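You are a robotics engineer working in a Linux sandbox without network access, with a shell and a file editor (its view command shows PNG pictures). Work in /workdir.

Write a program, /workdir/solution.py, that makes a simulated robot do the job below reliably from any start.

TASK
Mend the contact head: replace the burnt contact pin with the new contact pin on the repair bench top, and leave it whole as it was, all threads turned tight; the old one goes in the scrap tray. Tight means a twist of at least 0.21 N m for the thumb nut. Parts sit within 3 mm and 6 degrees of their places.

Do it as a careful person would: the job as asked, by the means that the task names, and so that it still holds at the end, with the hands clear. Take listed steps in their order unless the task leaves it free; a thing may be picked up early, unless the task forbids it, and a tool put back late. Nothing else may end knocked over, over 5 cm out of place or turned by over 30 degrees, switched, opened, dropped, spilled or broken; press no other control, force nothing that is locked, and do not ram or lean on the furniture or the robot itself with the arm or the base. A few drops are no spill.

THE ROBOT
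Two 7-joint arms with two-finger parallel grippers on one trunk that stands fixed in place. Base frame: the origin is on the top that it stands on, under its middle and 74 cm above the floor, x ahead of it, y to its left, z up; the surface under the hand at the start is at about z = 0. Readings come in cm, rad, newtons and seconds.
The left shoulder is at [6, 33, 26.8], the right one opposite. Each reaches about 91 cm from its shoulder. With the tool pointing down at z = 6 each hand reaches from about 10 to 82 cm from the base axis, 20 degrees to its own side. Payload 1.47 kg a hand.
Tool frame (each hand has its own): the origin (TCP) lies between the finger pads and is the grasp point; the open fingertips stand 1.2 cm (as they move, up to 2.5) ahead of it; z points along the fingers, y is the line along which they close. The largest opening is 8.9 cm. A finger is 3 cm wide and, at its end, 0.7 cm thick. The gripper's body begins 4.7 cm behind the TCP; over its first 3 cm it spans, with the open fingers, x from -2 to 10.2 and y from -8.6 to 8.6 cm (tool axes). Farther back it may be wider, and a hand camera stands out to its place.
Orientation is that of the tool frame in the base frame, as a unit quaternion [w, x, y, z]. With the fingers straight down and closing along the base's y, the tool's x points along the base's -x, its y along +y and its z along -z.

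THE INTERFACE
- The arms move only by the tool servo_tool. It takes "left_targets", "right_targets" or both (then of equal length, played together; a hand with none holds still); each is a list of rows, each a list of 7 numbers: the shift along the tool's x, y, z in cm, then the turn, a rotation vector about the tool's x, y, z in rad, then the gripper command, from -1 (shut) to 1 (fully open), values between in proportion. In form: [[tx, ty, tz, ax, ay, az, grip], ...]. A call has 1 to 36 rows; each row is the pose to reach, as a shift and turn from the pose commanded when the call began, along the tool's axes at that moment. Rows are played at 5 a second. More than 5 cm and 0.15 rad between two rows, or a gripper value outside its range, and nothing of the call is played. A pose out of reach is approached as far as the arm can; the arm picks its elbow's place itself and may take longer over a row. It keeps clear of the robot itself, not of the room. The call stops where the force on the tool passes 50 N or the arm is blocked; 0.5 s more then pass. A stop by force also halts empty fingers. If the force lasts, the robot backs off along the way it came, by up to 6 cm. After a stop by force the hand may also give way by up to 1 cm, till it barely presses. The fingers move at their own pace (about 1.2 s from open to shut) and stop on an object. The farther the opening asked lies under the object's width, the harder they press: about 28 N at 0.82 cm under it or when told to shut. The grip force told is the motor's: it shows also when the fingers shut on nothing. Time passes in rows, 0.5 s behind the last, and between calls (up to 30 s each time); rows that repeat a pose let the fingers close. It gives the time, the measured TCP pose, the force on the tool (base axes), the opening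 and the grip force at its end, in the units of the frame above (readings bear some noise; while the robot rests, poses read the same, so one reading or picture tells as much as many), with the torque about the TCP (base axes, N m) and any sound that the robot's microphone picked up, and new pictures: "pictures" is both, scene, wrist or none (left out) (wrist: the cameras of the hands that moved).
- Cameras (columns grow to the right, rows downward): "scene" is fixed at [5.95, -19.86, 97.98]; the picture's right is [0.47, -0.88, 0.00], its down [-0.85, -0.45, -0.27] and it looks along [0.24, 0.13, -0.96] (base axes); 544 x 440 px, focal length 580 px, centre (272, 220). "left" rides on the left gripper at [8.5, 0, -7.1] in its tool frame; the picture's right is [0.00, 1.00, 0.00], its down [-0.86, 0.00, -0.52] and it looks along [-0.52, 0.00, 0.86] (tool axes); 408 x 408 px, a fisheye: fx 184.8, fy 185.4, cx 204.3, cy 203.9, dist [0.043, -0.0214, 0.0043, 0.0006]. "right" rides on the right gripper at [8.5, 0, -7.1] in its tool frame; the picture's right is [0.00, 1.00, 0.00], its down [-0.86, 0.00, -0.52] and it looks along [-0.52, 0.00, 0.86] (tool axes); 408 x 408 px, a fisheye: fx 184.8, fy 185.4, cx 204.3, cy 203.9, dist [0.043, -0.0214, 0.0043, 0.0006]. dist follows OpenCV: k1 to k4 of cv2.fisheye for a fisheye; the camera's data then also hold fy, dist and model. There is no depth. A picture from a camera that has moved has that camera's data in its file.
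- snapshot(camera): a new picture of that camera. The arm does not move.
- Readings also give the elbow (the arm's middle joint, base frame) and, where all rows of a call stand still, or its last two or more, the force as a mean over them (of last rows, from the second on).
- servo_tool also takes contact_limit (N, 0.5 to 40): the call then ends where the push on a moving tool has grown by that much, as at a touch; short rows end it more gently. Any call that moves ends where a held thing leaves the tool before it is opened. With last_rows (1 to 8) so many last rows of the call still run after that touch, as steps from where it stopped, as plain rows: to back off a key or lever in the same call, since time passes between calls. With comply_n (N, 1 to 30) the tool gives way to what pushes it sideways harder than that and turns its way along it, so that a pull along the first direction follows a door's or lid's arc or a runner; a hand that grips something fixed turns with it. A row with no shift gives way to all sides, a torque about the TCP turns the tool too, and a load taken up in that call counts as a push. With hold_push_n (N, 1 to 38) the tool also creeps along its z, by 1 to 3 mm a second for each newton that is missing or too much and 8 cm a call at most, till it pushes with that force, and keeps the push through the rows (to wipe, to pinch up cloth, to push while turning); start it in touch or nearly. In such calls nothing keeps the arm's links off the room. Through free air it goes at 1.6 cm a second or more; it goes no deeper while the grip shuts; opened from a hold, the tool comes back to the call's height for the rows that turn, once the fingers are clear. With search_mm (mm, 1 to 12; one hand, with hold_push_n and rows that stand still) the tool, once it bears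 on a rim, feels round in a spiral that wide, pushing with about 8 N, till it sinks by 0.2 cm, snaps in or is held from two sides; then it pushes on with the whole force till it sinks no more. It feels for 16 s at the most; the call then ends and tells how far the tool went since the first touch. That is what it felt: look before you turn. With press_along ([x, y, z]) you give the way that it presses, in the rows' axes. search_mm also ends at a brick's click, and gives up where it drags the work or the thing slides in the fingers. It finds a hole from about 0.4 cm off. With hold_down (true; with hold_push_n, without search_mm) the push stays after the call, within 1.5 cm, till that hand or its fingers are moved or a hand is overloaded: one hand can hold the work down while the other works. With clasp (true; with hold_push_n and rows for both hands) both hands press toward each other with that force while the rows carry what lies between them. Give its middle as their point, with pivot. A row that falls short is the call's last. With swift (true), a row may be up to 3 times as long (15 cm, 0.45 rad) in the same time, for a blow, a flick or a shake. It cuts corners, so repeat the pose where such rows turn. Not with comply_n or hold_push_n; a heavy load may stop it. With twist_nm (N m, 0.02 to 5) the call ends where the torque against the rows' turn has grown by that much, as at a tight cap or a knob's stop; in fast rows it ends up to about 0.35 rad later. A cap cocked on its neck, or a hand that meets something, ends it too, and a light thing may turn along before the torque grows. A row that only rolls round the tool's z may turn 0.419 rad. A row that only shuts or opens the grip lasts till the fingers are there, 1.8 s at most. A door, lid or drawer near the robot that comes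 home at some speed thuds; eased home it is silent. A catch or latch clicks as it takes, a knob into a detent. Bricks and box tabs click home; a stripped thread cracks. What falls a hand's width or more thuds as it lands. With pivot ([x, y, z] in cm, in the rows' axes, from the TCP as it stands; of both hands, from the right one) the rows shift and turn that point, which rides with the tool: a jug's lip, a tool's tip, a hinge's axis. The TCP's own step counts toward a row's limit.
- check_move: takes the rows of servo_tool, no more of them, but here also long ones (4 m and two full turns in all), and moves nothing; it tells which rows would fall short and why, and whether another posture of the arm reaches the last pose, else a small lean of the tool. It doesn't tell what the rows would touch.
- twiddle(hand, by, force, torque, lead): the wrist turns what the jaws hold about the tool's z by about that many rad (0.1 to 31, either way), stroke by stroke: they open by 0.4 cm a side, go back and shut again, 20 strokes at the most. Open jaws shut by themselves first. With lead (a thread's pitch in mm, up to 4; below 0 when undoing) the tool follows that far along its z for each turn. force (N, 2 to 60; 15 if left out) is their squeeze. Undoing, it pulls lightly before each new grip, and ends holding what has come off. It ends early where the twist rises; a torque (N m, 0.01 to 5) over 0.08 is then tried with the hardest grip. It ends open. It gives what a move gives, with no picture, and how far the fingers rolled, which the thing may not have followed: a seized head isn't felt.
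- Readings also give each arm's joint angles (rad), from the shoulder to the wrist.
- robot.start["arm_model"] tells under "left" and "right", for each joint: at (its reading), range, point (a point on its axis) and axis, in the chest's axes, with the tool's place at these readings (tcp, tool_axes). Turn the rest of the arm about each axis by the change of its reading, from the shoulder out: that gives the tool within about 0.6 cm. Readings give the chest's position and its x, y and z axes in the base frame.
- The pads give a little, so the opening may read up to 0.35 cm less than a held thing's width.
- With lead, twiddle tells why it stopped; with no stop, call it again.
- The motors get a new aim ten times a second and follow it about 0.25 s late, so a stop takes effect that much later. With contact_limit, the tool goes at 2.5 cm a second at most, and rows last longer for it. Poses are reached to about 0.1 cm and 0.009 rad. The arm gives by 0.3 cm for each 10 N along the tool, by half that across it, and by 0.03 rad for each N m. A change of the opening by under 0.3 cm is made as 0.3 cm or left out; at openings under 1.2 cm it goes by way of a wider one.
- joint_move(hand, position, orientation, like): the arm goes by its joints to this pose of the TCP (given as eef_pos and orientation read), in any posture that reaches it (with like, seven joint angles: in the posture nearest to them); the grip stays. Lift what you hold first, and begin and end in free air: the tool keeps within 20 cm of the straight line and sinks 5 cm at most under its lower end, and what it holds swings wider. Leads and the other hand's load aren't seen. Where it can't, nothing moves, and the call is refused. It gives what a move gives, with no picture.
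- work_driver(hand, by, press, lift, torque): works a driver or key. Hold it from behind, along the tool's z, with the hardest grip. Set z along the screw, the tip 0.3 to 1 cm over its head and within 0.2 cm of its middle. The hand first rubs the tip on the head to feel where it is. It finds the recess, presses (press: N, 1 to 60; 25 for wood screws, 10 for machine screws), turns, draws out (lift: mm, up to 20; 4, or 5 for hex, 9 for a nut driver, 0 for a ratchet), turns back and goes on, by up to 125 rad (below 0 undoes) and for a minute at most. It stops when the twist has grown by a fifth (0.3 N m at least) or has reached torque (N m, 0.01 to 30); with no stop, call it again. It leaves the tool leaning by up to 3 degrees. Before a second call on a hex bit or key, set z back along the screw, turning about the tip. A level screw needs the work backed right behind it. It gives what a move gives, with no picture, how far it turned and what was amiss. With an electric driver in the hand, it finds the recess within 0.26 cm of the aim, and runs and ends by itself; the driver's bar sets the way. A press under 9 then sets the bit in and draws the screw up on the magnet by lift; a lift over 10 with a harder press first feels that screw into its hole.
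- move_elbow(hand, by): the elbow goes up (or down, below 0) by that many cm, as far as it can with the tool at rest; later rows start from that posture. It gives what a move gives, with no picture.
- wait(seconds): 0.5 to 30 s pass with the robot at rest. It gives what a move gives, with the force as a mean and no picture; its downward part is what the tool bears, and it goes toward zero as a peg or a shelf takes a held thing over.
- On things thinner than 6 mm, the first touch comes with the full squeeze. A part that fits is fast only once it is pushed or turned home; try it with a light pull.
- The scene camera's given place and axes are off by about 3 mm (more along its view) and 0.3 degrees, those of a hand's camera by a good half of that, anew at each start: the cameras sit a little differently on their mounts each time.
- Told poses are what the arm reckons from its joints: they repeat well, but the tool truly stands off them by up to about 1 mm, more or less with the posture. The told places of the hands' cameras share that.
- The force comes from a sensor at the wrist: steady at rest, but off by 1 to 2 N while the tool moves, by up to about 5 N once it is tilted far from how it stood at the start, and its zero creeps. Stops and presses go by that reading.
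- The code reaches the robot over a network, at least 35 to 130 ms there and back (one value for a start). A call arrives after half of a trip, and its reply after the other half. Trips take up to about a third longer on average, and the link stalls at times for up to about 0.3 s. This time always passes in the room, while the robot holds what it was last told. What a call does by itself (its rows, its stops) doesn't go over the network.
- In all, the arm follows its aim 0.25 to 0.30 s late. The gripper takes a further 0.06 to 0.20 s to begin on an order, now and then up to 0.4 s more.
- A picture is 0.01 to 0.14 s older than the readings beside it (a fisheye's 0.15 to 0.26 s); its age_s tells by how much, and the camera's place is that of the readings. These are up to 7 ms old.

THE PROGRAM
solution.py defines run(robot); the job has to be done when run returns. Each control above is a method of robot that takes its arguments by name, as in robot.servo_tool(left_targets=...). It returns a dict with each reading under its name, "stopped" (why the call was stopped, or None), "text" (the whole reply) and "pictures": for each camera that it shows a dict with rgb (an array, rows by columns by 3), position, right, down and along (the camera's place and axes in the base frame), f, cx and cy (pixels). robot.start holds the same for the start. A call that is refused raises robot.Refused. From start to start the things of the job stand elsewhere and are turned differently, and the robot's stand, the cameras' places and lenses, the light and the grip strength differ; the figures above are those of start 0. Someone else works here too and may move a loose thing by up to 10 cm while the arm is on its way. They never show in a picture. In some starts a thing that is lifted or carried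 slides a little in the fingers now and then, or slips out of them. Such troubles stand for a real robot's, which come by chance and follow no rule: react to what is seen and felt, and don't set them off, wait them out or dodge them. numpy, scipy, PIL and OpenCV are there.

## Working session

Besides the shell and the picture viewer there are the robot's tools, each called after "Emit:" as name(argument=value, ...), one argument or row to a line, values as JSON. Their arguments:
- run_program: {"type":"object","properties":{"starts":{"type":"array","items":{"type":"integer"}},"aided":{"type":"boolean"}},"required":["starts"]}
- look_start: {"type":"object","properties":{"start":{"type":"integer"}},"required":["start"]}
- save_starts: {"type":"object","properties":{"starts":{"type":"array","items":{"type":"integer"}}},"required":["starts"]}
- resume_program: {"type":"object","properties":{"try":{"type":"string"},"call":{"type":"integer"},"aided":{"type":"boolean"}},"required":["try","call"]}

Start 0 reads:
clock: 0.0
left_eef_pos: [46.21, 1.25, 26.63]
left_orientation: [-0.001, 0.0, 1.0, 0.001]
left_ft_force: [0.0, 0.0, 0.0]
left_wrist_torque: [0.0, 0.0, 0.0]
left_finger_gap: 8.88
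left_grasp_force: 0.1
left_joint angles: [0.442, 0.126, 0.241, 1.784, -0.031, 1.237, -2.45]
left_elbow: [13.4, 28.08, 55.21]
right_eef_pos: [44.97, -44.1, 29.83]
right_orientation: [0.0, 0.0, 1.0, 0.0]
right_ft_force: [0.0, 0.0, 0.0]
right_wrist_torque: [0.0, 0.0, 0.0]
right_finger_gap: 8.88
right_grasp_force: 0.0
right_joint angles: [-1.161, -0.36, 0.757, 2.091, 0.251, 1.325, 2.642]
right_elbow: [6.61, -25.41, 55.6]
chest position: [0.0, -0.0, 26.79]
chest axes: [[1.0, -0.0002, 0.0], [0.0002, 1.0, 0.0], [0.0, 0.0, 1.0]]
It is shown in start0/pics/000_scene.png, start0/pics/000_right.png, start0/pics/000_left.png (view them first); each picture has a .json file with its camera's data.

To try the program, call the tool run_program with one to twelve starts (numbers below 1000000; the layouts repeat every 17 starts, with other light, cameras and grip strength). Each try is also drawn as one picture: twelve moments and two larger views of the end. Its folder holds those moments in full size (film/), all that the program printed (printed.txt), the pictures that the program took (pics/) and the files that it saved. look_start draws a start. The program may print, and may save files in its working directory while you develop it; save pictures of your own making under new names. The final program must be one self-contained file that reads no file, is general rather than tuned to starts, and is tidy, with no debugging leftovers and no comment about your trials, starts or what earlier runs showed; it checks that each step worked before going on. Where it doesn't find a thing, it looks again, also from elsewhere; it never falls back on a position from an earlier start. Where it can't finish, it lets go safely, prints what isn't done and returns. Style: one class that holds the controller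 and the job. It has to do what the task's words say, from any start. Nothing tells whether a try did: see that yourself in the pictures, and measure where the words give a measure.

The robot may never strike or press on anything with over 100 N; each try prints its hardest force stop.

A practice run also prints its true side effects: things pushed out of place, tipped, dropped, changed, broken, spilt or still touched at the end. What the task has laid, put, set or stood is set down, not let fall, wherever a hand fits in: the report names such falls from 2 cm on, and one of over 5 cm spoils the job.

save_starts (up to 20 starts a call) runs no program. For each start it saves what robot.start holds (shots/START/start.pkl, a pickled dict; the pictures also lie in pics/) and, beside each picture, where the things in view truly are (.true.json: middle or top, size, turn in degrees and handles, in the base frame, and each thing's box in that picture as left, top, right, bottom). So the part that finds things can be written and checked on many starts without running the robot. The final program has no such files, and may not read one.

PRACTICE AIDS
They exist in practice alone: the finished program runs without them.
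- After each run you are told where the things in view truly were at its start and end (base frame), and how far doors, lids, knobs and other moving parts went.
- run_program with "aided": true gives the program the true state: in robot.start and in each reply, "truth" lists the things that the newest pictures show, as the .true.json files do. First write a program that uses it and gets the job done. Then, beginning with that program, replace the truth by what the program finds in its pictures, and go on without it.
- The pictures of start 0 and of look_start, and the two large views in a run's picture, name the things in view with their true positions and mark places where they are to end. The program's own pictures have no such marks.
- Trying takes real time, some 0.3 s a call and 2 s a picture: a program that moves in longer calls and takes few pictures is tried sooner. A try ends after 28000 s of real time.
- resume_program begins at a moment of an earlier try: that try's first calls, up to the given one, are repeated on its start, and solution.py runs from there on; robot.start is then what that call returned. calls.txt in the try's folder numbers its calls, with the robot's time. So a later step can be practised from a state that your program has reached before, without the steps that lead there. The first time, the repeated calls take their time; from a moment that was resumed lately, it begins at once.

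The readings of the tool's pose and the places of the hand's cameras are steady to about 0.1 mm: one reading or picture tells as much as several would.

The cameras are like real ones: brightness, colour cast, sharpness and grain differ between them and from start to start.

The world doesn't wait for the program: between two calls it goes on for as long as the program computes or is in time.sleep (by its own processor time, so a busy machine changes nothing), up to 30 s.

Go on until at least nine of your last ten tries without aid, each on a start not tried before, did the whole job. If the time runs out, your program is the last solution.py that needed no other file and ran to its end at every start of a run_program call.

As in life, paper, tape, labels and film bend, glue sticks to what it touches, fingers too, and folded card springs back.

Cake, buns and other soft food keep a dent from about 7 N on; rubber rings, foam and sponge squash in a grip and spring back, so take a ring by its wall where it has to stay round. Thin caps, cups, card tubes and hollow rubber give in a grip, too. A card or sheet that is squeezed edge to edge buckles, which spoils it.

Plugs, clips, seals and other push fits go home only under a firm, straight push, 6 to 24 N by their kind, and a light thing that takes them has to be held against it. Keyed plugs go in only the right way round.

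```bash
cd /workdir; ls -laR . | head -50; cat start0/pics/*.json
```

```text
.:
total 16
drwxr-xr-x  4 agent agent 4096 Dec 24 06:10 .
drwxr-xr-x 22 root  root  4096 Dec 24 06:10 ..
drwxr-xr-x  2 agent agent 4096 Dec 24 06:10 pics
drwxr-xr-x  3 agent agent 4096 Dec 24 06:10 start0

./pics:
total 8
drwxr-xr-x 2 agent agent 4096 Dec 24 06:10 .
drwxr-xr-x 4 agent agent 4096 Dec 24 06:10 ..

./start0:
total 12
drwxr-xr-x 3 agent agent 4096 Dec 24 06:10 .
drwxr-xr-x 4 agent agent 4096 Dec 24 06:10 ..
drwxr-xr-x 2 agent agent 4096 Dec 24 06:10 pics

./start0/pics:
total 788
drwxr-xr-x 2 agent agent   4096 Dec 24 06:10 .
drwxr-xr-x 3 agent agent   4096 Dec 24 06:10 ..
-rw-r--r-- 1 agent agent    264 Jan  1  1970 000_left.json
-rw-r--r-- 1 agent agent 241530 Jan  1  1970 000_left.png
-rw-r--r-- 1 agent agent    268 Jan  1  1970 000_right.json
-rw-r--r-- 1 agent agent 246171 Jan  1  1970 000_right.png
-rw-r--r-- 1 agent agent    195 Jan  1  1970 000_scene.json
-rw-r--r-- 1 agent agent 291795 Jan  1  1970 000_scene.png
{"position": [37.74, 1.2, 33.8], "right": [-0.0013, 1.0, 0.0007], "down": [0.8561, 0.0006, 0.5167], "along": [0.5167, 0.0012, -0.8561], "f": 184.8, "cx": 204.3, "cy": 203.9, "fy": 185.4, "dist": [0.043, -0.0214, 0.0043, 0.0006], "model": "fisheye", "age_s": 0.194}{"position": [36.6, -44.09, 36.76], "right": [-0.0005, 1.0, -0.0001], "down": [0.8557, 0.0005, 0.5174], "along": [0.5174, 0.0001, -0.8557], "f": 184.8, "cx": 204.3, "cy": 203.9, "fy": 185.4, "dist": [0.043, -0.0214, 0.0043, 0.0006], "model": "fisheye", "age_s": 0.164}{"position": [5.95, -19.86, 97.98], "right": [0.4679, -0.8838, 0.0], "down": [-0.8503, -0.4502, -0.2726], "along": [0.2409, 0.1275, -0.9621], "f": 580.3, "cx": 272.0, "cy": 220.0, "age_s": 0.101}
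```

View /workdir/start0/pics/000_scene.png

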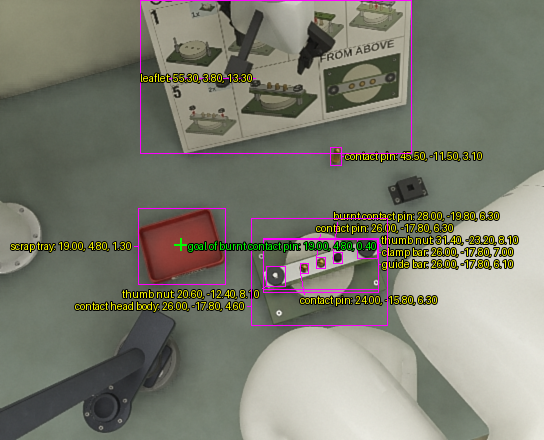

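View /workdir/start0/pics/000_right.png

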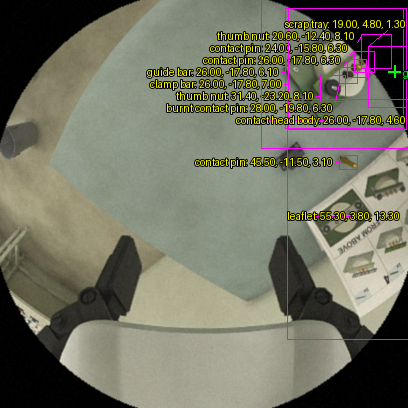

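View /workdir/start0/pics/000_left.png

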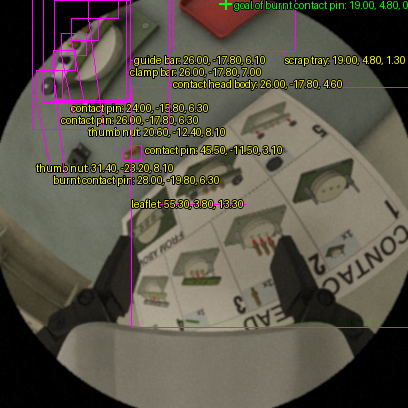

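Emit:
save_starts(
  starts=[0,1,2,3,4,5,6,7,8,9,10,11,12,13,14,15,16],
)

```text
shots/0: start.pkl, pics/000_scene.true.json, pics/000_right.true.json, pics/000_left.true.json
shots/1: start.pkl, pics/000_scene.true.json, pics/000_right.true.json, pics/000_left.true.json
shots/2: start.pkl, pics/000_scene.true.json, pics/000_right.true.json, pics/000_left.true.json
shots/3: start.pkl, pics/000_scene.true.json, pics/000_right.true.json, pics/000_left.true.json
shots/4: start.pkl, pics/000_scene.true.json, pics/000_right.true.json, pics/000_left.true.json
shots/5: start.pkl, pics/000_scene.true.json, pics/000_right.true.json, pics/000_left.true.json
shots/6: start.pkl, pics/000_scene.true.json, pics/000_right.true.json, pics/000_left.true.json
shots/7: start.pkl, pics/000_scene.true.json, pics/000_right.true.json, pics/000_left.true.json
shots/8: start.pkl, pics/000_scene.true.json, pics/000_right.true.json, pics/000_left.true.json
shots/9: start.pkl, pics/000_scene.true.json, pics/000_right.true.json, pics/000_left.true.json
shots/10: start.pkl, pics/000_scene.true.json, pics/000_right.true.json, pics/000_left.true.json
shots/11: start.pkl, pics/000_scene.true.json, pics/000_right.true.json, pics/000_left.true.json
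shots/12: start.pkl, pics/000_scene.true.json, pics/000_right.true.json, pics/000_left.true.json
shots/13: start.pkl, pics/000_scene.true.json, pics/000_right.true.json, pics/000_left.true.json
shots/14: start.pkl, pics/000_scene.true.json, pics/000_right.true.json, pics/000_left.true.json
shots/15: start.pkl, pics/000_scene.true.json, pics/000_right.true.json, pics/000_left.true.json
shots/16: start.pkl, pics/000_scene.true.json, pics/000_right.true.json, pics/000_left.true.json
```

```bash
cd /workdir; ls -R shots | head -40; cat shots/0/pics/*scene.true.json; nproc; free -g; python3 -c "import cv2, scipy, numpy; print(cv2.__version__, scipy.__version__, numpy.__version__)"; pip list 2>/dev/null
```

```text
shots:
0
1
10
11
12
13
14
15
16
2
3
4
5
6
7
8
9

shots/0:
pics
start.pkl

shots/0/pics:
000_left.json
000_left.png
000_left.true.json
000_right.json
000_right.png
000_right.true.json
000_scene.json
000_scene.png
000_scene.true.json

shots/1:
pics
start.pkl

shots/1/pics:
000_left.json
{"time_s": 0.0, "things": [{"name": "contact pin", "centre": [24.0, -15.8, 6.3], "size": [1.8, 1.8, 6.2], "yaw": -45.0, "tilt": 0, "foot_top_z": [3.2, 9.4], "box": [300, 263, 308, 273]}, {"name": "contact pin", "centre": [26.0, -17.8, 6.3], "size": [1.8, 1.8, 6.2], "yaw": -45.0, "tilt": 0, "foot_top_z": [3.2, 9.4], "box": [316, 257, 325, 268]}, {"name": "contact pin", "centre": [45.5, -11.5, 3.1], "size": [1.8, 1.8, 6.2], "yaw": -67.0, "tilt": 0, "foot_top_z": [0.0, 6.2], "box": [330, 147, 341, 165]}, {"name": "guide bar", "centre": [26.0, -17.8, 6.1], "size": [18.4, 3.4, 1.0], "yaw": -45.0, "tilt": 0, "foot_top_z": [5.6, 6.6], "box": [263, 238, 378, 292]}, {"name": "clamp bar", "centre": [26.0, -17.8, 7.0], "size": [18.4, 2.6, 0.8], "yaw": -45.0, "tilt": 0, "foot_top_z": [6.6, 7.4],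 "box": [263, 239, 378, 289]}, {"name": "thumb nut", "centre": [20.6, -12.4, 8.1], "size": [3.0, 3.0, 1.5], "yaw": -45.0, "tilt": 0, "foot_top_z": [7.4, 8.9], "box": [266, 266, 285, 286]}, {"name": "thumb nut", "centre": [31.4, -23.2, 8.1], "size": [3.0, 3.0, 1.5], "yaw": -45.0, "tilt": 0, "foot_top_z": [7.4, 8.9], "box": [357, 238, 377, 258]}, {"name": "burnt contact pin", "centre": [28.0, -19.8, 6.3], "size": [1.8, 1.8, 6.2], "yaw": -45.0, "tilt": 0, "foot_top_z": [3.2, 9.4], "box": [333, 252, 342, 263]}, {"name": "scrap tray", "top": [19.0, 4.8, 0.4], "size": [12.0, 9.0], "yaw": -45.0}, {"name": "leaflet", "centre": [55.3, 3.8, 13.3], "size": [42.0, 19.3, 26.5], "yaw": -49.0, "tilt": 0, "foot_top_z": [0.0, 26.5], "box": [140, 0, 411, 153]}, {"name": "contact head body", "centre": [26.0, -17.8, 4.6], "size": [20.0, 13.0, 9.2], "yaw": -45.0, "tilt": 0, "foot_top_z": [0.0, 9.2], "box": [251, 218, 387, 325]}, {"name": "scrap tray", "centre": [19.0, 4.8, 1.3], "size": [13.0, 10.0, 2.5], "yaw": -45.0, "tilt": 0, "foot_top_z": [0.0, 2.5], "box": [138, 208, 225, 284]}]}2
               total        used        free      shared  buff/cache   available
Mem:               3           0           3           0           0           3
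Swap:              0           0           0
4.12.0 1.16.1 2.3.5
```

```bash
cd /workdir; python3 -c "
import json,glob,pickle
for s in range(17):
    t=json.load(open(f'shots/{s}/pics/000_scene.true.json'))
    d=pickle.load(open(f'shots/{s}/start.pkl','rb'))
    print('---',s, d['left_eef_pos'],d['right_eef_pos'],d['left_orientation'],d['right_orientation'], d['pictures']['scene']['position'], d['pictures']['scene']['along'],d['pictures']['scene']['f'])
    for th in t['things']:
        print('   ',th['name'],th.get('centre',th.get('top')),th['size'],th['yaw'],th.get('foot_top_z'))
print(d.keys()); print(d['text']); print(d['arm_model'])
"
python3 -c "
import pickle,numpy as np,cv2
ims=[pickle.load(open(f'/workdir/shots/{s}/start.pkl','rb'))['pictures']['scene']['rgb'] for s in range(17)]
ims+= [np.zeros_like(ims[0])]
for k in range(2):
  g=np.vstack([np.hstack(ims[k*9+r*3:k*9+r*3+3]) for r in range(3)])
  cv2.imwrite(f'/workdir/pics/all{k}.png',g[:,:,::-1])
"
```

```text
--- 0 [46.21, 1.25, 26.63] [44.97, -44.1, 29.83] [-0.001, 0.0, 1.0, 0.001] [0.0, 0.0, 1.0, 0.0] [  5.95 -19.86  97.98] [ 0.2409  0.1275 -0.9621] 580.3
    contact pin [24.0, -15.8, 6.3] [1.8, 1.8, 6.2] -45.0 [3.2, 9.4]
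    contact pin [26.0, -17.8, 6.3] [1.8, 1.8, 6.2] -45.0 [3.2, 9.4]
    contact pin [45.5, -11.5, 3.1] [1.8, 1.8, 6.2] -67.0 [0.0, 6.2]
    guide bar [26.0, -17.8, 6.1] [18.4, 3.4, 1.0] -45.0 [5.6, 6.6]
    clamp bar [26.0, -17.8, 7.0] [18.4, 2.6, 0.8] -45.0 [6.6, 7.4]
    thumb nut [20.6, -12.4, 8.1] [3.0, 3.0, 1.5] -45.0 [7.4, 8.9]
    thumb nut [31.4, -23.2, 8.1] [3.0, 3.0, 1.5] -45.0 [7.4, 8.9]
    burnt contact pin [28.0, -19.8, 6.3] [1.8, 1.8, 6.2] -45.0 [3.2, 9.4]
    scrap tray [19.0, 4.8, 0.4] [12.0, 9.0] -45.0 None
    leaflet [55.3, 3.8, 13.3] [42.0, 19.3, 26.5] -49.0 [0.0, 26.5]
    contact head body [26.0, -17.8, 4.6] [20.0, 13.0, 9.2] -45.0 [0.0, 9.2]
    scrap tray [19.0, 4.8, 1.3] [13.0, 10.0, 2.5] -45.0 [0.0, 2.5]
--- 1 [45.5, -8.56, 29.17] [37.43, -55.26, 33.58] [0.0, 0.0, 1.0, 0.0] [0.0, 0.0, 1.0, 0.0] [ -0.74 -25.08  98.75] [ 0.2975  0.1781 -0.938 ] 604.4
    contact pin [24.0, -15.8, 6.3] [1.8, 1.8, 6.2] -45.0 [3.2, 9.4]
    contact pin [26.0, -17.8, 6.3] [1.8, 1.8, 6.2] -45.0 [3.2, 9.4]
    contact pin [45.1, -17.3, 3.1] [1.8, 1.8, 6.2] -164.0 [0.0, 6.2]
    guide bar [26.0, -17.8, 6.1] [18.4, 3.4, 1.0] -45.0 [5.6, 6.6]
    clamp bar [26.0, -17.8, 7.0] [18.4, 2.6, 0.8] -45.0 [6.6, 7.4]
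    thumb nut [20.6, -12.4, 8.1] [3.0, 3.0, 1.5] -45.0 [7.4, 8.9]
    thumb nut [31.4, -23.2, 8.1] [3.0, 3.0, 1.5] -45.0 [7.4, 8.9]
    burnt contact pin [28.0, -19.8, 6.3] [1.8, 1.8, 6.2] -45.0 [3.2, 9.4]
    scrap tray [19.0, 4.8, 0.4] [12.0, 9.0] -45.0 None
    leaflet [44.3, 6.0, 13.3] [42.0, 19.3, 26.5] -50.0 [0.0, 26.5]
    contact head body [26.0, -17.8, 4.6] [20.0, 13.0, 9.2] -45.0 [0.0, 9.2]
    scrap tray [19.0, 4.8, 1.3] [13.0, 10.0, 2.5] -45.0 [0.0, 2.5]
--- 2 [37.38, 52.04, 35.5] [46.21, 2.25, 30.63] [0.0, 0.0, 1.0, 0.0] [0.0, 0.0, 1.0, 0.002] [ -3.57  -2.01 100.93] [ 0.2819  0.15   -0.9476] 376.3
    contact pin [20.8, 16.8, 6.3] [1.8, 1.8, 6.2] -90.0 [3.2, 9.4]
    contact pin [20.8, 14.0, 6.3] [1.8, 1.8, 6.2] -90.0 [3.2, 9.4]
    contact pin [19.0, -16.0, 3.1] [1.8, 1.8, 6.2] 9.0 [0.0, 6.2]
    guide bar [20.8, 14.0, 6.1] [18.4, 3.4, 1.0] -90.0 [5.6, 6.6]
    clamp bar [20.8, 14.0, 7.0] [18.4, 2.6, 0.8] -90.0 [6.6, 7.4]
    thumb nut [20.8, 21.6, 8.1] [3.0, 3.0, 1.5] -90.0 [7.4, 8.9]
    thumb nut [20.8, 6.4, 8.1] [3.0, 3.0, 1.5] -90.0 [7.4, 8.9]
    burnt contact pin [20.8, 11.2, 6.3] [1.8, 1.8, 6.2] -90.0 [3.2, 9.4]
    scrap tray [31.8, 35.0, 0.4] [12.0, 9.0] -90.0 None
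    leaflet [56.1, 21.9, 13.3] [42.0, 19.3, 26.5] -91.0 [0.0, 26.5]
    scrap tray [31.8, 35.0, 1.3] [13.0, 10.0, 2.5] -90.0 [0.0, 2.5]
    contact head body [20.8, 14.0, 4.6] [20.0, 13.0, 9.2] -90.0 [0.0, 9.2]
--- 3 [38.4, 41.17, 34.4] [45.51, 8.27, 25.71] [0.002, -0.001, 1.0, 0.001] [0.0, 0.0, 1.0, 0.0] [-0.95  6.31 95.74] [ 0.2715  0.064  -0.9603] 446.3
    contact pin [20.8, 16.8, 6.3] [1.8, 1.8, 6.2] -90.0 [3.2, 9.4]
    contact pin [20.8, 14.0, 6.3] [1.8, 1.8, 6.2] -90.0 [3.2, 9.4]
    contact pin [20.1, -9.5, 3.1] [1.8, 1.8, 6.2] 131.0 [0.0, 6.2]
    guide bar [20.8, 14.0, 6.1] [18.4, 3.4, 1.0] -90.0 [5.6, 6.6]
    clamp bar [20.8, 14.0, 7.0] [18.4, 2.6, 0.8] -90.0 [6.6, 7.4]
    thumb nut [20.8, 21.6, 8.1] [3.0, 3.0, 1.5] -90.0 [7.4, 8.9]
    thumb nut [20.8, 6.4, 8.1] [3.0, 3.0, 1.5] -90.0 [7.4, 8.9]
    burnt contact pin [20.8, 11.2, 6.3] [1.8, 1.8, 6.2] -90.0 [3.2, 9.4]
    scrap tray [31.8, 35.0, 0.4] [12.0, 9.0] -90.0 None
    leaflet [51.5, 16.1, 13.3] [42.0, 19.3, 26.5] -98.0 [0.0, 26.5]
    contact head body [20.8, 14.0, 4.6] [20.0, 13.0, 9.2] -90.0 [0.0, 9.2]
    scrap tray [31.8, 35.0, 1.3] [13.0, 10.0, 2.5] -90.0 [0.0, 2.5]
--- 4 [38.1, 38.98, 33.93] [46.22, 2.32, 33.45] [0.0, 0.001, 1.0, 0.0] [0.0, 0.001, 1.0, 0.0] [ 51.9  113.76  82.42] [-0.1779 -0.8244 -0.5373] 604.4
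    contact pin [26.6, 18.4, 6.3] [1.8, 1.8, 6.2] -135.0 [3.2, 9.4]
    contact pin [24.6, 16.4, 6.3] [1.8, 1.8, 6.2] -135.0 [3.2, 9.4]
    contact pin [18.8, -14.6, 3.1] [1.8, 1.8, 6.2] -23.0 [0.0, 6.2]
    guide bar [24.6, 16.4, 6.1] [18.4, 3.4, 1.0] -135.0 [5.6, 6.6]
    clamp bar [24.6, 16.4, 7.0] [18.4, 2.6, 0.8] -135.0 [6.6, 7.4]
    thumb nut [30.0, 21.8, 8.1] [3.0, 3.0, 1.5] -135.0 [7.4, 8.9]
    thumb nut [19.2, 11.0, 8.1] [3.0, 3.0, 1.5] -135.0 [7.4, 8.9]
    burnt contact pin [22.6, 14.4, 6.3] [1.8, 1.8, 6.2] -135.0 [3.2, 9.4]
    scrap tray [47.2, 23.5, 0.4] [12.0, 9.0] -135.0 None
    leaflet [54.8, 1.4, 13.3] [42.0, 19.3, 26.5] -147.0 [0.0, 26.5]
    scrap tray [47.2, 23.5, 1.3] [13.0, 10.0, 2.5] -135.0 [0.0, 2.5]
    contact head body [24.6, 16.4, 4.6] [20.0, 13.0, 9.2] -135.0 [0.0, 9.2]
--- 5 [45.81, -6.73, 23.1] [41.95, -45.35, 30.46] [0.001, 0.0, 1.0, 0.0] [-0.001, 0.0, 1.0, 0.0] [  4.83 -19.98  98.37] [ 0.2408  0.103  -0.9651] 596.2
    contact pin [24.0, -15.8, 6.3] [1.8, 1.8, 6.2] -45.0 [3.2, 9.4]
    contact pin [26.0, -17.8, 6.3] [1.8, 1.8, 6.2] -45.0 [3.2, 9.4]
    contact pin [40.8, -25.9, 3.1] [1.8, 1.8, 6.2] -115.0 [0.0, 6.2]
    guide bar [26.0, -17.8, 6.1] [18.4, 3.4, 1.0] -45.0 [5.6, 6.6]
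    clamp bar [26.0, -17.8, 7.0] [18.4, 2.6, 0.8] -45.0 [6.6, 7.4]
    thumb nut [20.6, -12.4, 8.1] [3.0, 3.0, 1.5] -45.0 [7.4, 8.9]
    thumb nut [31.4, -23.2, 8.1] [3.0, 3.0, 1.5] -45.0 [7.4, 8.9]
    burnt contact pin [28.0, -19.8, 6.3] [1.8, 1.8, 6.2] -45.0 [3.2, 9.4]
    scrap tray [19.0, 4.8, 0.4] [12.0, 9.0] -45.0 None
    leaflet [54.2, -1.0, 13.3] [42.0, 19.3, 26.5] -53.0 [0.0, 26.5]
    contact head body [26.0, -17.8, 4.6] [20.0, 13.0, 9.2] -45.0 [0.0, 9.2]
    scrap tray [19.0, 4.8, 1.3] [13.0, 10.0, 2.5] -45.0 [0.0, 2.5]
--- 6 [45.69, 47.09, 32.75] [50.37, 2.92, 26.37] [0.001, -0.002, 1.0, 0.0] [0.0, 0.0, 1.0, 0.0] [ -7.67  -0.77 133.19] [ 0.2433  0.0521 -0.9685] 604.4
    contact pin [20.8, 16.8, 6.3] [1.8, 1.8, 6.2] -90.0 [3.2, 9.4]
    contact pin [20.8, 14.0, 6.3] [1.8, 1.8, 6.2] -90.0 [3.2, 9.4]
    contact pin [31.1, 17.6, 3.1] [1.8, 1.8, 6.2] 174.0 [0.0, 6.2]
    guide bar [20.8, 14.0, 6.1] [18.4, 3.4, 1.0] -90.0 [5.6, 6.6]
    clamp bar [20.8, 14.0, 7.0] [18.4, 2.6, 0.8] -90.0 [6.6, 7.4]
    thumb nut [20.8, 21.6, 8.1] [3.0, 3.0, 1.5] -90.0 [7.4, 8.9]
    thumb nut [20.8, 6.4, 8.1] [3.0, 3.0, 1.5] -90.0 [7.4, 8.9]
    burnt contact pin [20.8, 11.2, 6.3] [1.8, 1.8, 6.2] -90.0 [3.2, 9.4]
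    scrap tray [31.8, 35.0, 0.4] [12.0, 9.0] -90.0 None
    leaflet [54.5, 5.5, 13.3] [42.0, 19.3, 26.5] -81.0 [0.0, 26.5]
    scrap tray [31.8, 35.0, 1.3] [13.0, 10.0, 2.5] -90.0 [0.0, 2.5]
    contact head body [20.8, 14.0, 4.6] [20.0, 13.0, 9.2] -90.0 [0.0, 9.2]
--- 7 [46.21, 2.67, 29.2] [40.95, -49.31, 28.93] [0.0, 0.0, 1.0, 0.0] [0.001, 0.001, 1.0, 0.0] [-36.22  -1.62  77.7 ] [ 0.6711 -0.1013 -0.7344] 604.4
    contact pin [17.0, -8.8, 6.3] [1.8, 1.8, 6.2] -45.0 [3.2, 9.4]
    contact pin [18.9, -10.8, 6.3] [1.8, 1.8, 6.2] -45.0 [3.2, 9.4]
    contact pin [33.0, -20.2, 3.1] [1.8, 1.8, 6.2] 129.0 [0.0, 6.2]
    guide bar [18.9, -10.8, 6.1] [18.4, 3.4, 1.0] -45.0 [5.6, 6.6]
    clamp bar [18.9, -10.8, 7.0] [18.4, 2.6, 0.8] -45.0 [6.6, 7.4]
    thumb nut [13.6, -5.4, 8.1] [3.0, 3.0, 1.5] -45.0 [7.4, 8.9]
    thumb nut [24.3, -16.1, 8.1] [3.0, 3.0, 1.5] -45.0 [7.4, 8.9]
    burnt contact pin [20.9, -12.7, 6.3] [1.8, 1.8, 6.2] -45.0 [3.2, 9.4]
    scrap tray [11.9, 11.9, 0.4] [12.0, 9.0] -45.0 None
    leaflet [44.1, 5.7, 13.3] [42.0, 19.3, 26.5] -51.0 [0.0, 26.5]
    contact head body [18.9, -10.8, 4.6] [20.0, 13.0, 9.2] -45.0 [0.0, 9.2]
--- 8 [33.46, 31.98, 35.04] [46.23, -1.34, 33.43] [-0.001, 0.001, 1.0, 0.002] [0.0, 0.0, 1.0, 0.0] [-1.01  6.62 98.68] [ 0.2441 -0.0485 -0.9685] 438.8
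    contact pin [15.8, 11.8, 6.3] [1.8, 1.8, 6.2] -90.0 [3.2, 9.4]
    contact pin [15.8, 9.0, 6.3] [1.8, 1.8, 6.2] -90.0 [3.2, 9.4]
    contact pin [23.5, -22.7, 3.1] [1.8, 1.8, 6.2] 78.0 [0.0, 6.2]
    guide bar [15.8, 9.0, 6.1] [18.4, 3.4, 1.0] -90.0 [5.6, 6.6]
    clamp bar [15.8, 9.0, 7.0] [18.4, 2.6, 0.8] -90.0 [6.6, 7.4]
    thumb nut [15.8, 16.6, 8.1] [3.0, 3.0, 1.5] -90.0 [7.4, 8.9]
    thumb nut [15.8, 1.4, 8.1] [3.0, 3.0, 1.5] -90.0 [7.4, 8.9]
    burnt contact pin [15.8, 6.2, 6.3] [1.8, 1.8, 6.2] -90.0 [3.2, 9.4]
    scrap tray [26.8, 30.0, 0.4] [12.0, 9.0] -90.0 None
    leaflet [52.1, 1.2, 13.3] [42.0, 19.3, 26.5] -90.0 [0.0, 26.5]
    scrap tray [26.8, 30.0, 1.3] [13.0, 10.0, 2.5] -90.0 [0.0, 2.5]
    contact head body [15.8, 9.0, 4.6] [20.0, 13.0, 9.2] -90.0 [0.0, 9.2]
--- 9 [46.34, -1.32, 34.65] [41.09, -41.4, 35.15] [0.0, -0.001, 1.0, -0.001] [0.0, 0.0, 1.0, 0.0] [ 27.57 -47.25  94.15] [-0.008   0.3964 -0.918 ] 586.9
    contact pin [24.0, -15.8, 6.3] [1.8, 1.8, 6.2] -45.0 [3.2, 9.4]
    contact pin [26.0, -17.8, 6.3] [1.8, 1.8, 6.2] -45.0 [3.2, 9.4]
    contact pin [38.7, -12.2, 3.1] [1.8, 1.8, 6.2] -84.0 [0.0, 6.2]
    guide bar [26.0, -17.8, 6.1] [18.4, 3.4, 1.0] -45.0 [5.6, 6.6]
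    clamp bar [26.0, -17.8, 7.0] [18.4, 2.6, 0.8] -45.0 [6.6, 7.4]
    thumb nut [20.6, -12.4, 8.1] [3.0, 3.0, 1.5] -45.0 [7.4, 8.9]
    thumb nut [31.4, -23.2, 8.1] [3.0, 3.0, 1.5] -45.0 [7.4, 8.9]
    burnt contact pin [28.0, -19.8, 6.3] [1.8, 1.8, 6.2] -45.0 [3.2, 9.4]
    scrap tray [19.0, 4.8, 0.4] [12.0, 9.0] -45.0 None
    leaflet [50.1, 2.4, 13.3] [42.0, 19.3, 26.5] -47.0 [0.0, 26.5]
    contact head body [26.0, -17.8, 4.6] [20.0, 13.0, 9.2] -45.0 [0.0, 9.2]
    scrap tray [19.0, 4.8, 1.3] [13.0, 10.0, 2.5] -45.0 [0.0, 2.5]
--- 10 [38.68, -5.94, 30.84] [33.45, -43.29, 36.08] [-0.001, 0.0, 1.0, 0.0] [0.0, 0.0, 1.0, 0.0] [ 23.13 -32.88 100.16] [ 0.145   0.1936 -0.9703] 604.4
    contact pin [24.0, -15.8, 6.3] [1.8, 1.8, 6.2] -45.0 [3.2, 9.4]
    contact pin [26.0, -17.8, 6.3] [1.8, 1.8, 6.2] -45.0 [3.2, 9.4]
    contact pin [38.2, -14.9, 3.1] [1.8, 1.8, 6.2] -25.0 [0.0, 6.2]
    guide bar [26.0, -17.8, 6.1] [18.4, 3.4, 1.0] -45.0 [5.6, 6.6]
    clamp bar [26.0, -17.8, 7.0] [18.4, 2.6, 0.8] -45.0 [6.6, 7.4]
    thumb nut [20.6, -12.4, 8.1] [3.0, 3.0, 1.5] -45.0 [7.4, 8.9]
    thumb nut [31.4, -23.2, 8.1] [3.0, 3.0, 1.5] -45.0 [7.4, 8.9]
    burnt contact pin [28.0, -19.8, 6.3] [1.8, 1.8, 6.2] -45.0 [3.2, 9.4]
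    scrap tray [19.0, 4.8, 0.4] [12.0, 9.0] -45.0 None
    leaflet [56.7, 2.1, 13.3] [42.0, 19.3, 26.5] -44.0 [0.0, 26.5]
    contact head body [26.0, -17.8, 4.6] [20.0, 13.0, 9.2] -45.0 [0.0, 9.2]
    scrap tray [19.0, 4.8, 1.3] [13.0, 10.0, 2.5] -45.0 [0.0, 2.5]
--- 11 [46.25, -0.85, 31.69] [45.22, -45.43, 26.25] [0.0, 0.0, 1.0, 0.0] [0.001, 0.0, 1.0, -0.001] [-82.58  -3.09  77.19] [ 0.8597 -0.0968 -0.5015] 604.4
    contact pin [17.0, -8.8, 6.3] [1.8, 1.8, 6.2] -45.0 [3.2, 9.4]
    contact pin [19.0, -10.7, 6.3] [1.8, 1.8, 6.2] -45.0 [3.2, 9.4]
    contact pin [29.2, -25.1, 3.1] [1.8, 1.8, 6.2] -7.0 [0.0, 6.2]
    guide bar [19.0, -10.7, 6.1] [18.4, 3.4, 1.0] -45.0 [5.6, 6.6]
    clamp bar [19.0, -10.7, 7.0] [18.4, 2.6, 0.8] -45.0 [6.6, 7.4]
    thumb nut [13.6, -5.4, 8.1] [3.0, 3.0, 1.5] -45.0 [7.4, 8.9]
    thumb nut [24.3, -16.1, 8.1] [3.0, 3.0, 1.5] -45.0 [7.4, 8.9]
    burnt contact pin [20.9, -12.7, 6.3] [1.8, 1.8, 6.2] -45.0 [3.2, 9.4]
    scrap tray [11.9, 11.9, 0.4] [12.0, 9.0] -45.0 None
    leaflet [43.6, 0.0, 13.3] [42.0, 19.3, 26.5] -31.0 [0.0, 26.5]
    contact head body [19.0, -10.7, 4.6] [20.0, 13.0, 9.2] -45.0 [0.0, 9.2]
--- 12 [38.41, -7.46, 33.81] [42.72, -46.06, 34.23] [0.0, 0.0, 1.0, 0.0] [0.0, 0.0, 1.0, 0.0] [  6.38 -27.8  100.91] [ 0.2103  0.1722 -0.9624] 604.4
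    contact pin [24.0, -15.8, 6.3] [1.8, 1.8, 6.2] -45.0 [3.2, 9.4]
    contact pin [26.0, -17.8, 6.3] [1.8, 1.8, 6.2] -45.0 [3.2, 9.4]
    contact pin [38.8, -24.2, 3.1] [1.8, 1.8, 6.2] 22.0 [0.0, 6.2]
    guide bar [26.0, -17.8, 6.1] [18.4, 3.4, 1.0] -45.0 [5.6, 6.6]
    clamp bar [26.0, -17.8, 7.0] [18.4, 2.6, 0.8] -45.0 [6.6, 7.4]
    thumb nut [20.6, -12.4, 8.1] [3.0, 3.0, 1.5] -45.0 [7.4, 8.9]
    thumb nut [31.4, -23.2, 8.1] [3.0, 3.0, 1.5] -45.0 [7.4, 8.9]
    burnt contact pin [28.0, -19.8, 6.3] [1.8, 1.8, 6.2] -45.0 [3.2, 9.4]
    scrap tray [19.0, 4.8, 0.4] [12.0, 9.0] -45.0 None
    leaflet [46.7, 0.9, 13.3] [42.0, 19.3, 26.5] -46.0 [0.0, 26.5]
    contact head body [26.0, -17.8, 4.6] [20.0, 13.0, 9.2] -45.0 [0.0, 9.2]
    scrap tray [19.0, 4.8, 1.3] [13.0, 10.0, 2.5] -45.0 [0.0, 2.5]
--- 13 [34.4, 46.29, 34.41] [46.22, 2.63, 30.17] [-0.001, -0.001, 1.0, -0.001] [0.002, 0.001, 1.0, 0.0] [-3.3  11.54 94.63] [ 0.3103  0.0026 -0.9506] 500.0
    contact pin [20.8, 16.8, 6.3] [1.8, 1.8, 6.2] -90.0 [3.2, 9.4]
    contact pin [20.8, 14.0, 6.3] [1.8, 1.8, 6.2] -90.0 [3.2, 9.4]
    contact pin [23.6, -9.3, 3.1] [1.8, 1.8, 6.2] -167.0 [0.0, 6.2]
    guide bar [20.8, 14.0, 6.1] [18.4, 3.4, 1.0] -90.0 [5.6, 6.6]
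    clamp bar [20.8, 14.0, 7.0] [18.4, 2.6, 0.8] -90.0 [6.6, 7.4]
    thumb nut [20.8, 21.6, 8.1] [3.0, 3.0, 1.5] -90.0 [7.4, 8.9]
    thumb nut [20.8, 6.4, 8.1] [3.0, 3.0, 1.5] -90.0 [7.4, 8.9]
    burnt contact pin [20.8, 11.2, 6.3] [1.8, 1.8, 6.2] -90.0 [3.2, 9.4]
    scrap tray [31.8, 35.0, 0.4] [12.0, 9.0] -90.0 None
    leaflet [55.3, 19.9, 13.3] [42.0, 19.3, 26.5] -95.0 [0.0, 26.5]
    scrap tray [31.8, 35.0, 1.3] [13.0, 10.0, 2.5] -90.0 [0.0, 2.5]
    contact head body [20.8, 14.0, 4.6] [20.0, 13.0, 9.2] -90.0 [0.0, 9.2]
--- 14 [46.15, -3.29, 32.73] [43.72, -47.68, 28.06] [0.0, 0.0, 1.0, 0.0] [0.0, 0.0, 1.0, 0.0] [ -3.36 -13.54  95.61] [ 0.3644  0.0594 -0.9294] 530.6
    contact pin [24.0, -15.8, 6.3] [1.8, 1.8, 6.2] -45.0 [3.2, 9.4]
    contact pin [26.0, -17.8, 6.3] [1.8, 1.8, 6.2] -45.0 [3.2, 9.4]
    contact pin [35.2, -8.6, 3.1] [1.8, 1.8, 6.2] 141.0 [0.0, 6.2]
    guide bar [26.0, -17.8, 6.1] [18.4, 3.4, 1.0] -45.0 [5.6, 6.6]
    clamp bar [26.0, -17.8, 7.0] [18.4, 2.6, 0.8] -45.0 [6.6, 7.4]
    thumb nut [20.6, -12.4, 8.1] [3.0, 3.0, 1.5] -45.0 [7.4, 8.9]
    thumb nut [31.4, -23.2, 8.1] [3.0, 3.0, 1.5] -45.0 [7.4, 8.9]
    burnt contact pin [28.0, -19.8, 6.3] [1.8, 1.8, 6.2] -45.0 [3.2, 9.4]
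    scrap tray [19.0, 4.8, 0.4] [12.0, 9.0] -45.0 None
    leaflet [56.8, 1.0, 13.3] [42.0, 19.3, 26.5] -48.0 [0.0, 26.5]
    contact head body [26.0, -17.8, 4.6] [20.0, 13.0, 9.2] -45.0 [0.0, 9.2]
    scrap tray [19.0, 4.8, 1.3] [13.0, 10.0, 2.5] -45.0 [0.0, 2.5]
--- 15 [46.25, -1.78, 35.7] [38.64, -38.19, 28.38] [0.0, 0.0, 1.0, 0.0] [0.0, 0.0, 1.0, 0.0] [-2.34  7.57 95.88] [ 0.2938 -0.2702 -0.9169] 515.1
    contact pin [20.8, -3.2, 6.3] [1.8, 1.8, 6.2] -90.0 [3.2, 9.4]
    contact pin [20.8, -6.0, 6.3] [1.8, 1.8, 6.2] -90.0 [3.2, 9.4]
    contact pin [10.7, -13.5, 3.1] [1.8, 1.8, 6.2] -143.0 [0.0, 6.2]
    guide bar [20.8, -6.0, 6.1] [18.4, 3.4, 1.0] -90.0 [5.6, 6.6]
    clamp bar [20.8, -6.0, 7.0] [18.4, 2.6, 0.8] -90.0 [6.6, 7.4]
    thumb nut [20.8, 1.6, 8.1] [3.0, 3.0, 1.5] -90.0 [7.4, 8.9]
    thumb nut [20.8, -13.6, 8.1] [3.0, 3.0, 1.5] -90.0 [7.4, 8.9]
    burnt contact pin [20.8, -8.8, 6.3] [1.8, 1.8, 6.2] -90.0 [3.2, 9.4]
    scrap tray [34.1, -12.9, 0.4] [12.0, 9.0] 91.0 None
    leaflet [54.4, -11.0, 13.3] [42.0, 19.3, 26.5] -89.0 [0.0, 26.5]
    scrap tray [34.1, -12.9, 1.3] [13.0, 10.0, 2.5] 91.0 [0.0, 2.5]
    contact head body [20.8, -6.0, 4.6] [20.0, 13.0, 9.2] -90.0 [0.0, 9.2]
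--- 16 [46.21, -2.34, 31.72] [37.79, -51.65, 33.95] [0.0, 0.0, 1.0, 0.0] [0.001, 0.0, 1.0, -0.001] [  6.08  -3.   105.33] [ 0.1951 -0.0019 -0.9808] 499.0
    contact pin [20.8, -3.2, 6.3] [1.8, 1.8, 6.2] -90.0 [3.2, 9.4]
    contact pin [20.8, -6.0, 6.3] [1.8, 1.8, 6.2] -90.0 [3.2, 9.4]
    contact pin [27.8, -36.6, 3.1] [1.8, 1.8, 6.2] 114.0 [0.0, 6.2]
    guide bar [20.8, -6.0, 6.1] [18.4, 3.4, 1.0] -90.0 [5.6, 6.6]
    clamp bar [20.8, -6.0, 7.0] [18.4, 2.6, 0.8] -90.0 [6.6, 7.4]
    thumb nut [20.8, 1.6, 8.1] [3.0, 3.0, 1.5] -90.0 [7.4, 8.9]
    thumb nut [20.8, -13.6, 8.1] [3.0, 3.0, 1.5] -90.0 [7.4, 8.9]
    burnt contact pin [20.8, -8.8, 6.3] [1.8, 1.8, 6.2] -90.0 [3.2, 9.4]
    scrap tray [36.6, -12.7, 0.4] [12.0, 9.0] -117.0 None
    leaflet [56.9, -0.7, 13.3] [42.0, 19.3, 26.5] -92.0 [0.0, 26.5]
    scrap tray [36.6, -12.7, 1.3] [13.0, 10.0, 2.5] -117.0 [0.0, 2.5]
    contact head body [20.8, -6.0, 4.6] [20.0, 13.0, 9.2] -90.0 [0.0, 9.2]
dict_keys(['stopped', 'text', 'clock', 'left_eef_pos', 'left_orientation', 'left_ft_force', 'left_wrist_torque', 'left_finger_gap', 'left_grasp_force', 'left_joint angles', 'left_elbow', 'right_eef_pos', 'right_orientation', 'right_ft_force', 'right_wrist_torque', 'right_finger_gap', 'right_grasp_force', 'right_joint angles', 'right_elbow', 'chest position', 'chest axes', 'pictures', 'arm_model'])
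clock: 0.0
left_eef_pos: [46.21, -2.34, 31.72]
left_orientation: [0.0, 0.0, 1.0, 0.0]
left_ft_force: [0.0, 0.0, 0.0]
left_wrist_torque: [0.0, 0.0, 0.0]
left_finger_gap: 8.88
left_grasp_force: 0.0
left_joint angles: [0.545, 0.199, 0.201, 1.545, -0.04, 1.401, -2.393]
left_elbow: [14.7, 26.51, 54.5]
right_eef_pos: [37.79, -51.65, 33.95]
right_orientation: [0.001, 0.0, 1.0, -0.001]
right_ft_force: [0.0, 0.0, 0.0]
right_wrist_torque: [0.0, 0.0, 0.0]
right_finger_gap: 8.88
right_grasp_force: 0.1
right_joint angles: [-1.08, -0.422, 0.436, 2.089, 0.176, 1.438, 2.44]
right_elbow: [4.41, -25.2, 55.49]
chest position: [-0.0, -0.0, 26.8]
chest axes: [[1.0, 0.0, 0.0], [0.0, 1.0, 0.0], [0.0, 0.0, 1.0]]
{'left': {'at': [0.54542, 0.19949, 0.20054, 1.54374, -0.04032, 1.4022, -2.39215], 'range': [[-3.05433, 3.05433], [-2.02458, 2.05949], [-3.05433, 3.05433], [-0.05236, 3.15905], [-3.05433, 3.05433], [-1.65806, 3.10669], [-3.05433, 3.05433]], 'point': [[6.0, 33.0, 0.0], [6.0, 33.0, 0.0], [10.97, 29.99, 28.72], [14.73, 26.48, 27.7], [40.63, 2.83, 29.59], [40.63, 2.83, 29.59], [46.2, -2.34, 19.89]], 'axis': [[0.0, 0.0, -1.0], [0.5187, 0.8549, 0.0], [-0.1695, 0.1028, -0.9802], [0.6753, 0.7365, -0.0395], [-0.7221, 0.6711, 0.1677], [0.6808, 0.7325, 0.0003], [-0.0002, -0.0002, 1.0]], 'slides': [False, False, False, False, False, False, False], 'tcp': [46.2, -2.34, 4.91], 'tool_axes': [[-1.0, -0.0006, -0.0002], [-0.0006, 1.0, 0.0002], [0.0002, 0.0002, -1.0]]}, 'right': {'at': [-1.08036, -0.42167, 0.43616, 2.08829, 0.17558, 1.43885, 2.43962], 'range': [[-3.05433, 3.05433], [-2.02458, 2.05949], [-3.05433, 3.05433], [-0.05236, 3.15905], [-3.05433, 3.05433], [-1.65806, 3.10669], [-3.05433, 3.05433]], 'point': [[6.0, -33.0, 0.0], [6.0, -33.0, 0.0], [0.35, -22.42, 26.74], [4.35, -25.21, 28.68], [31.93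, -46.72, 31.83], [31.93, -46.72, 31.83], [37.76, -51.63, 22.15]], 'axis': [[0.0, 0.0, 1.0], [0.8821, 0.4711, 0.0], [-0.1928, 0.3611, 0.9124], [0.618, 0.7669, -0.1729], [0.7578, -0.6397, -0.129], [0.6451, 0.7641, 0.0004], [0.0023, -0.0014, -1.0]], 'slides': [False, False, False, False, False, False, False], 'tcp': [37.79, -51.65, 7.17], 'tool_axes': [[-1.0, -0.0009, -0.0023], [-0.0009, 1.0, -0.0014], [0.0023, -0.0014, -1.0]]}}
```

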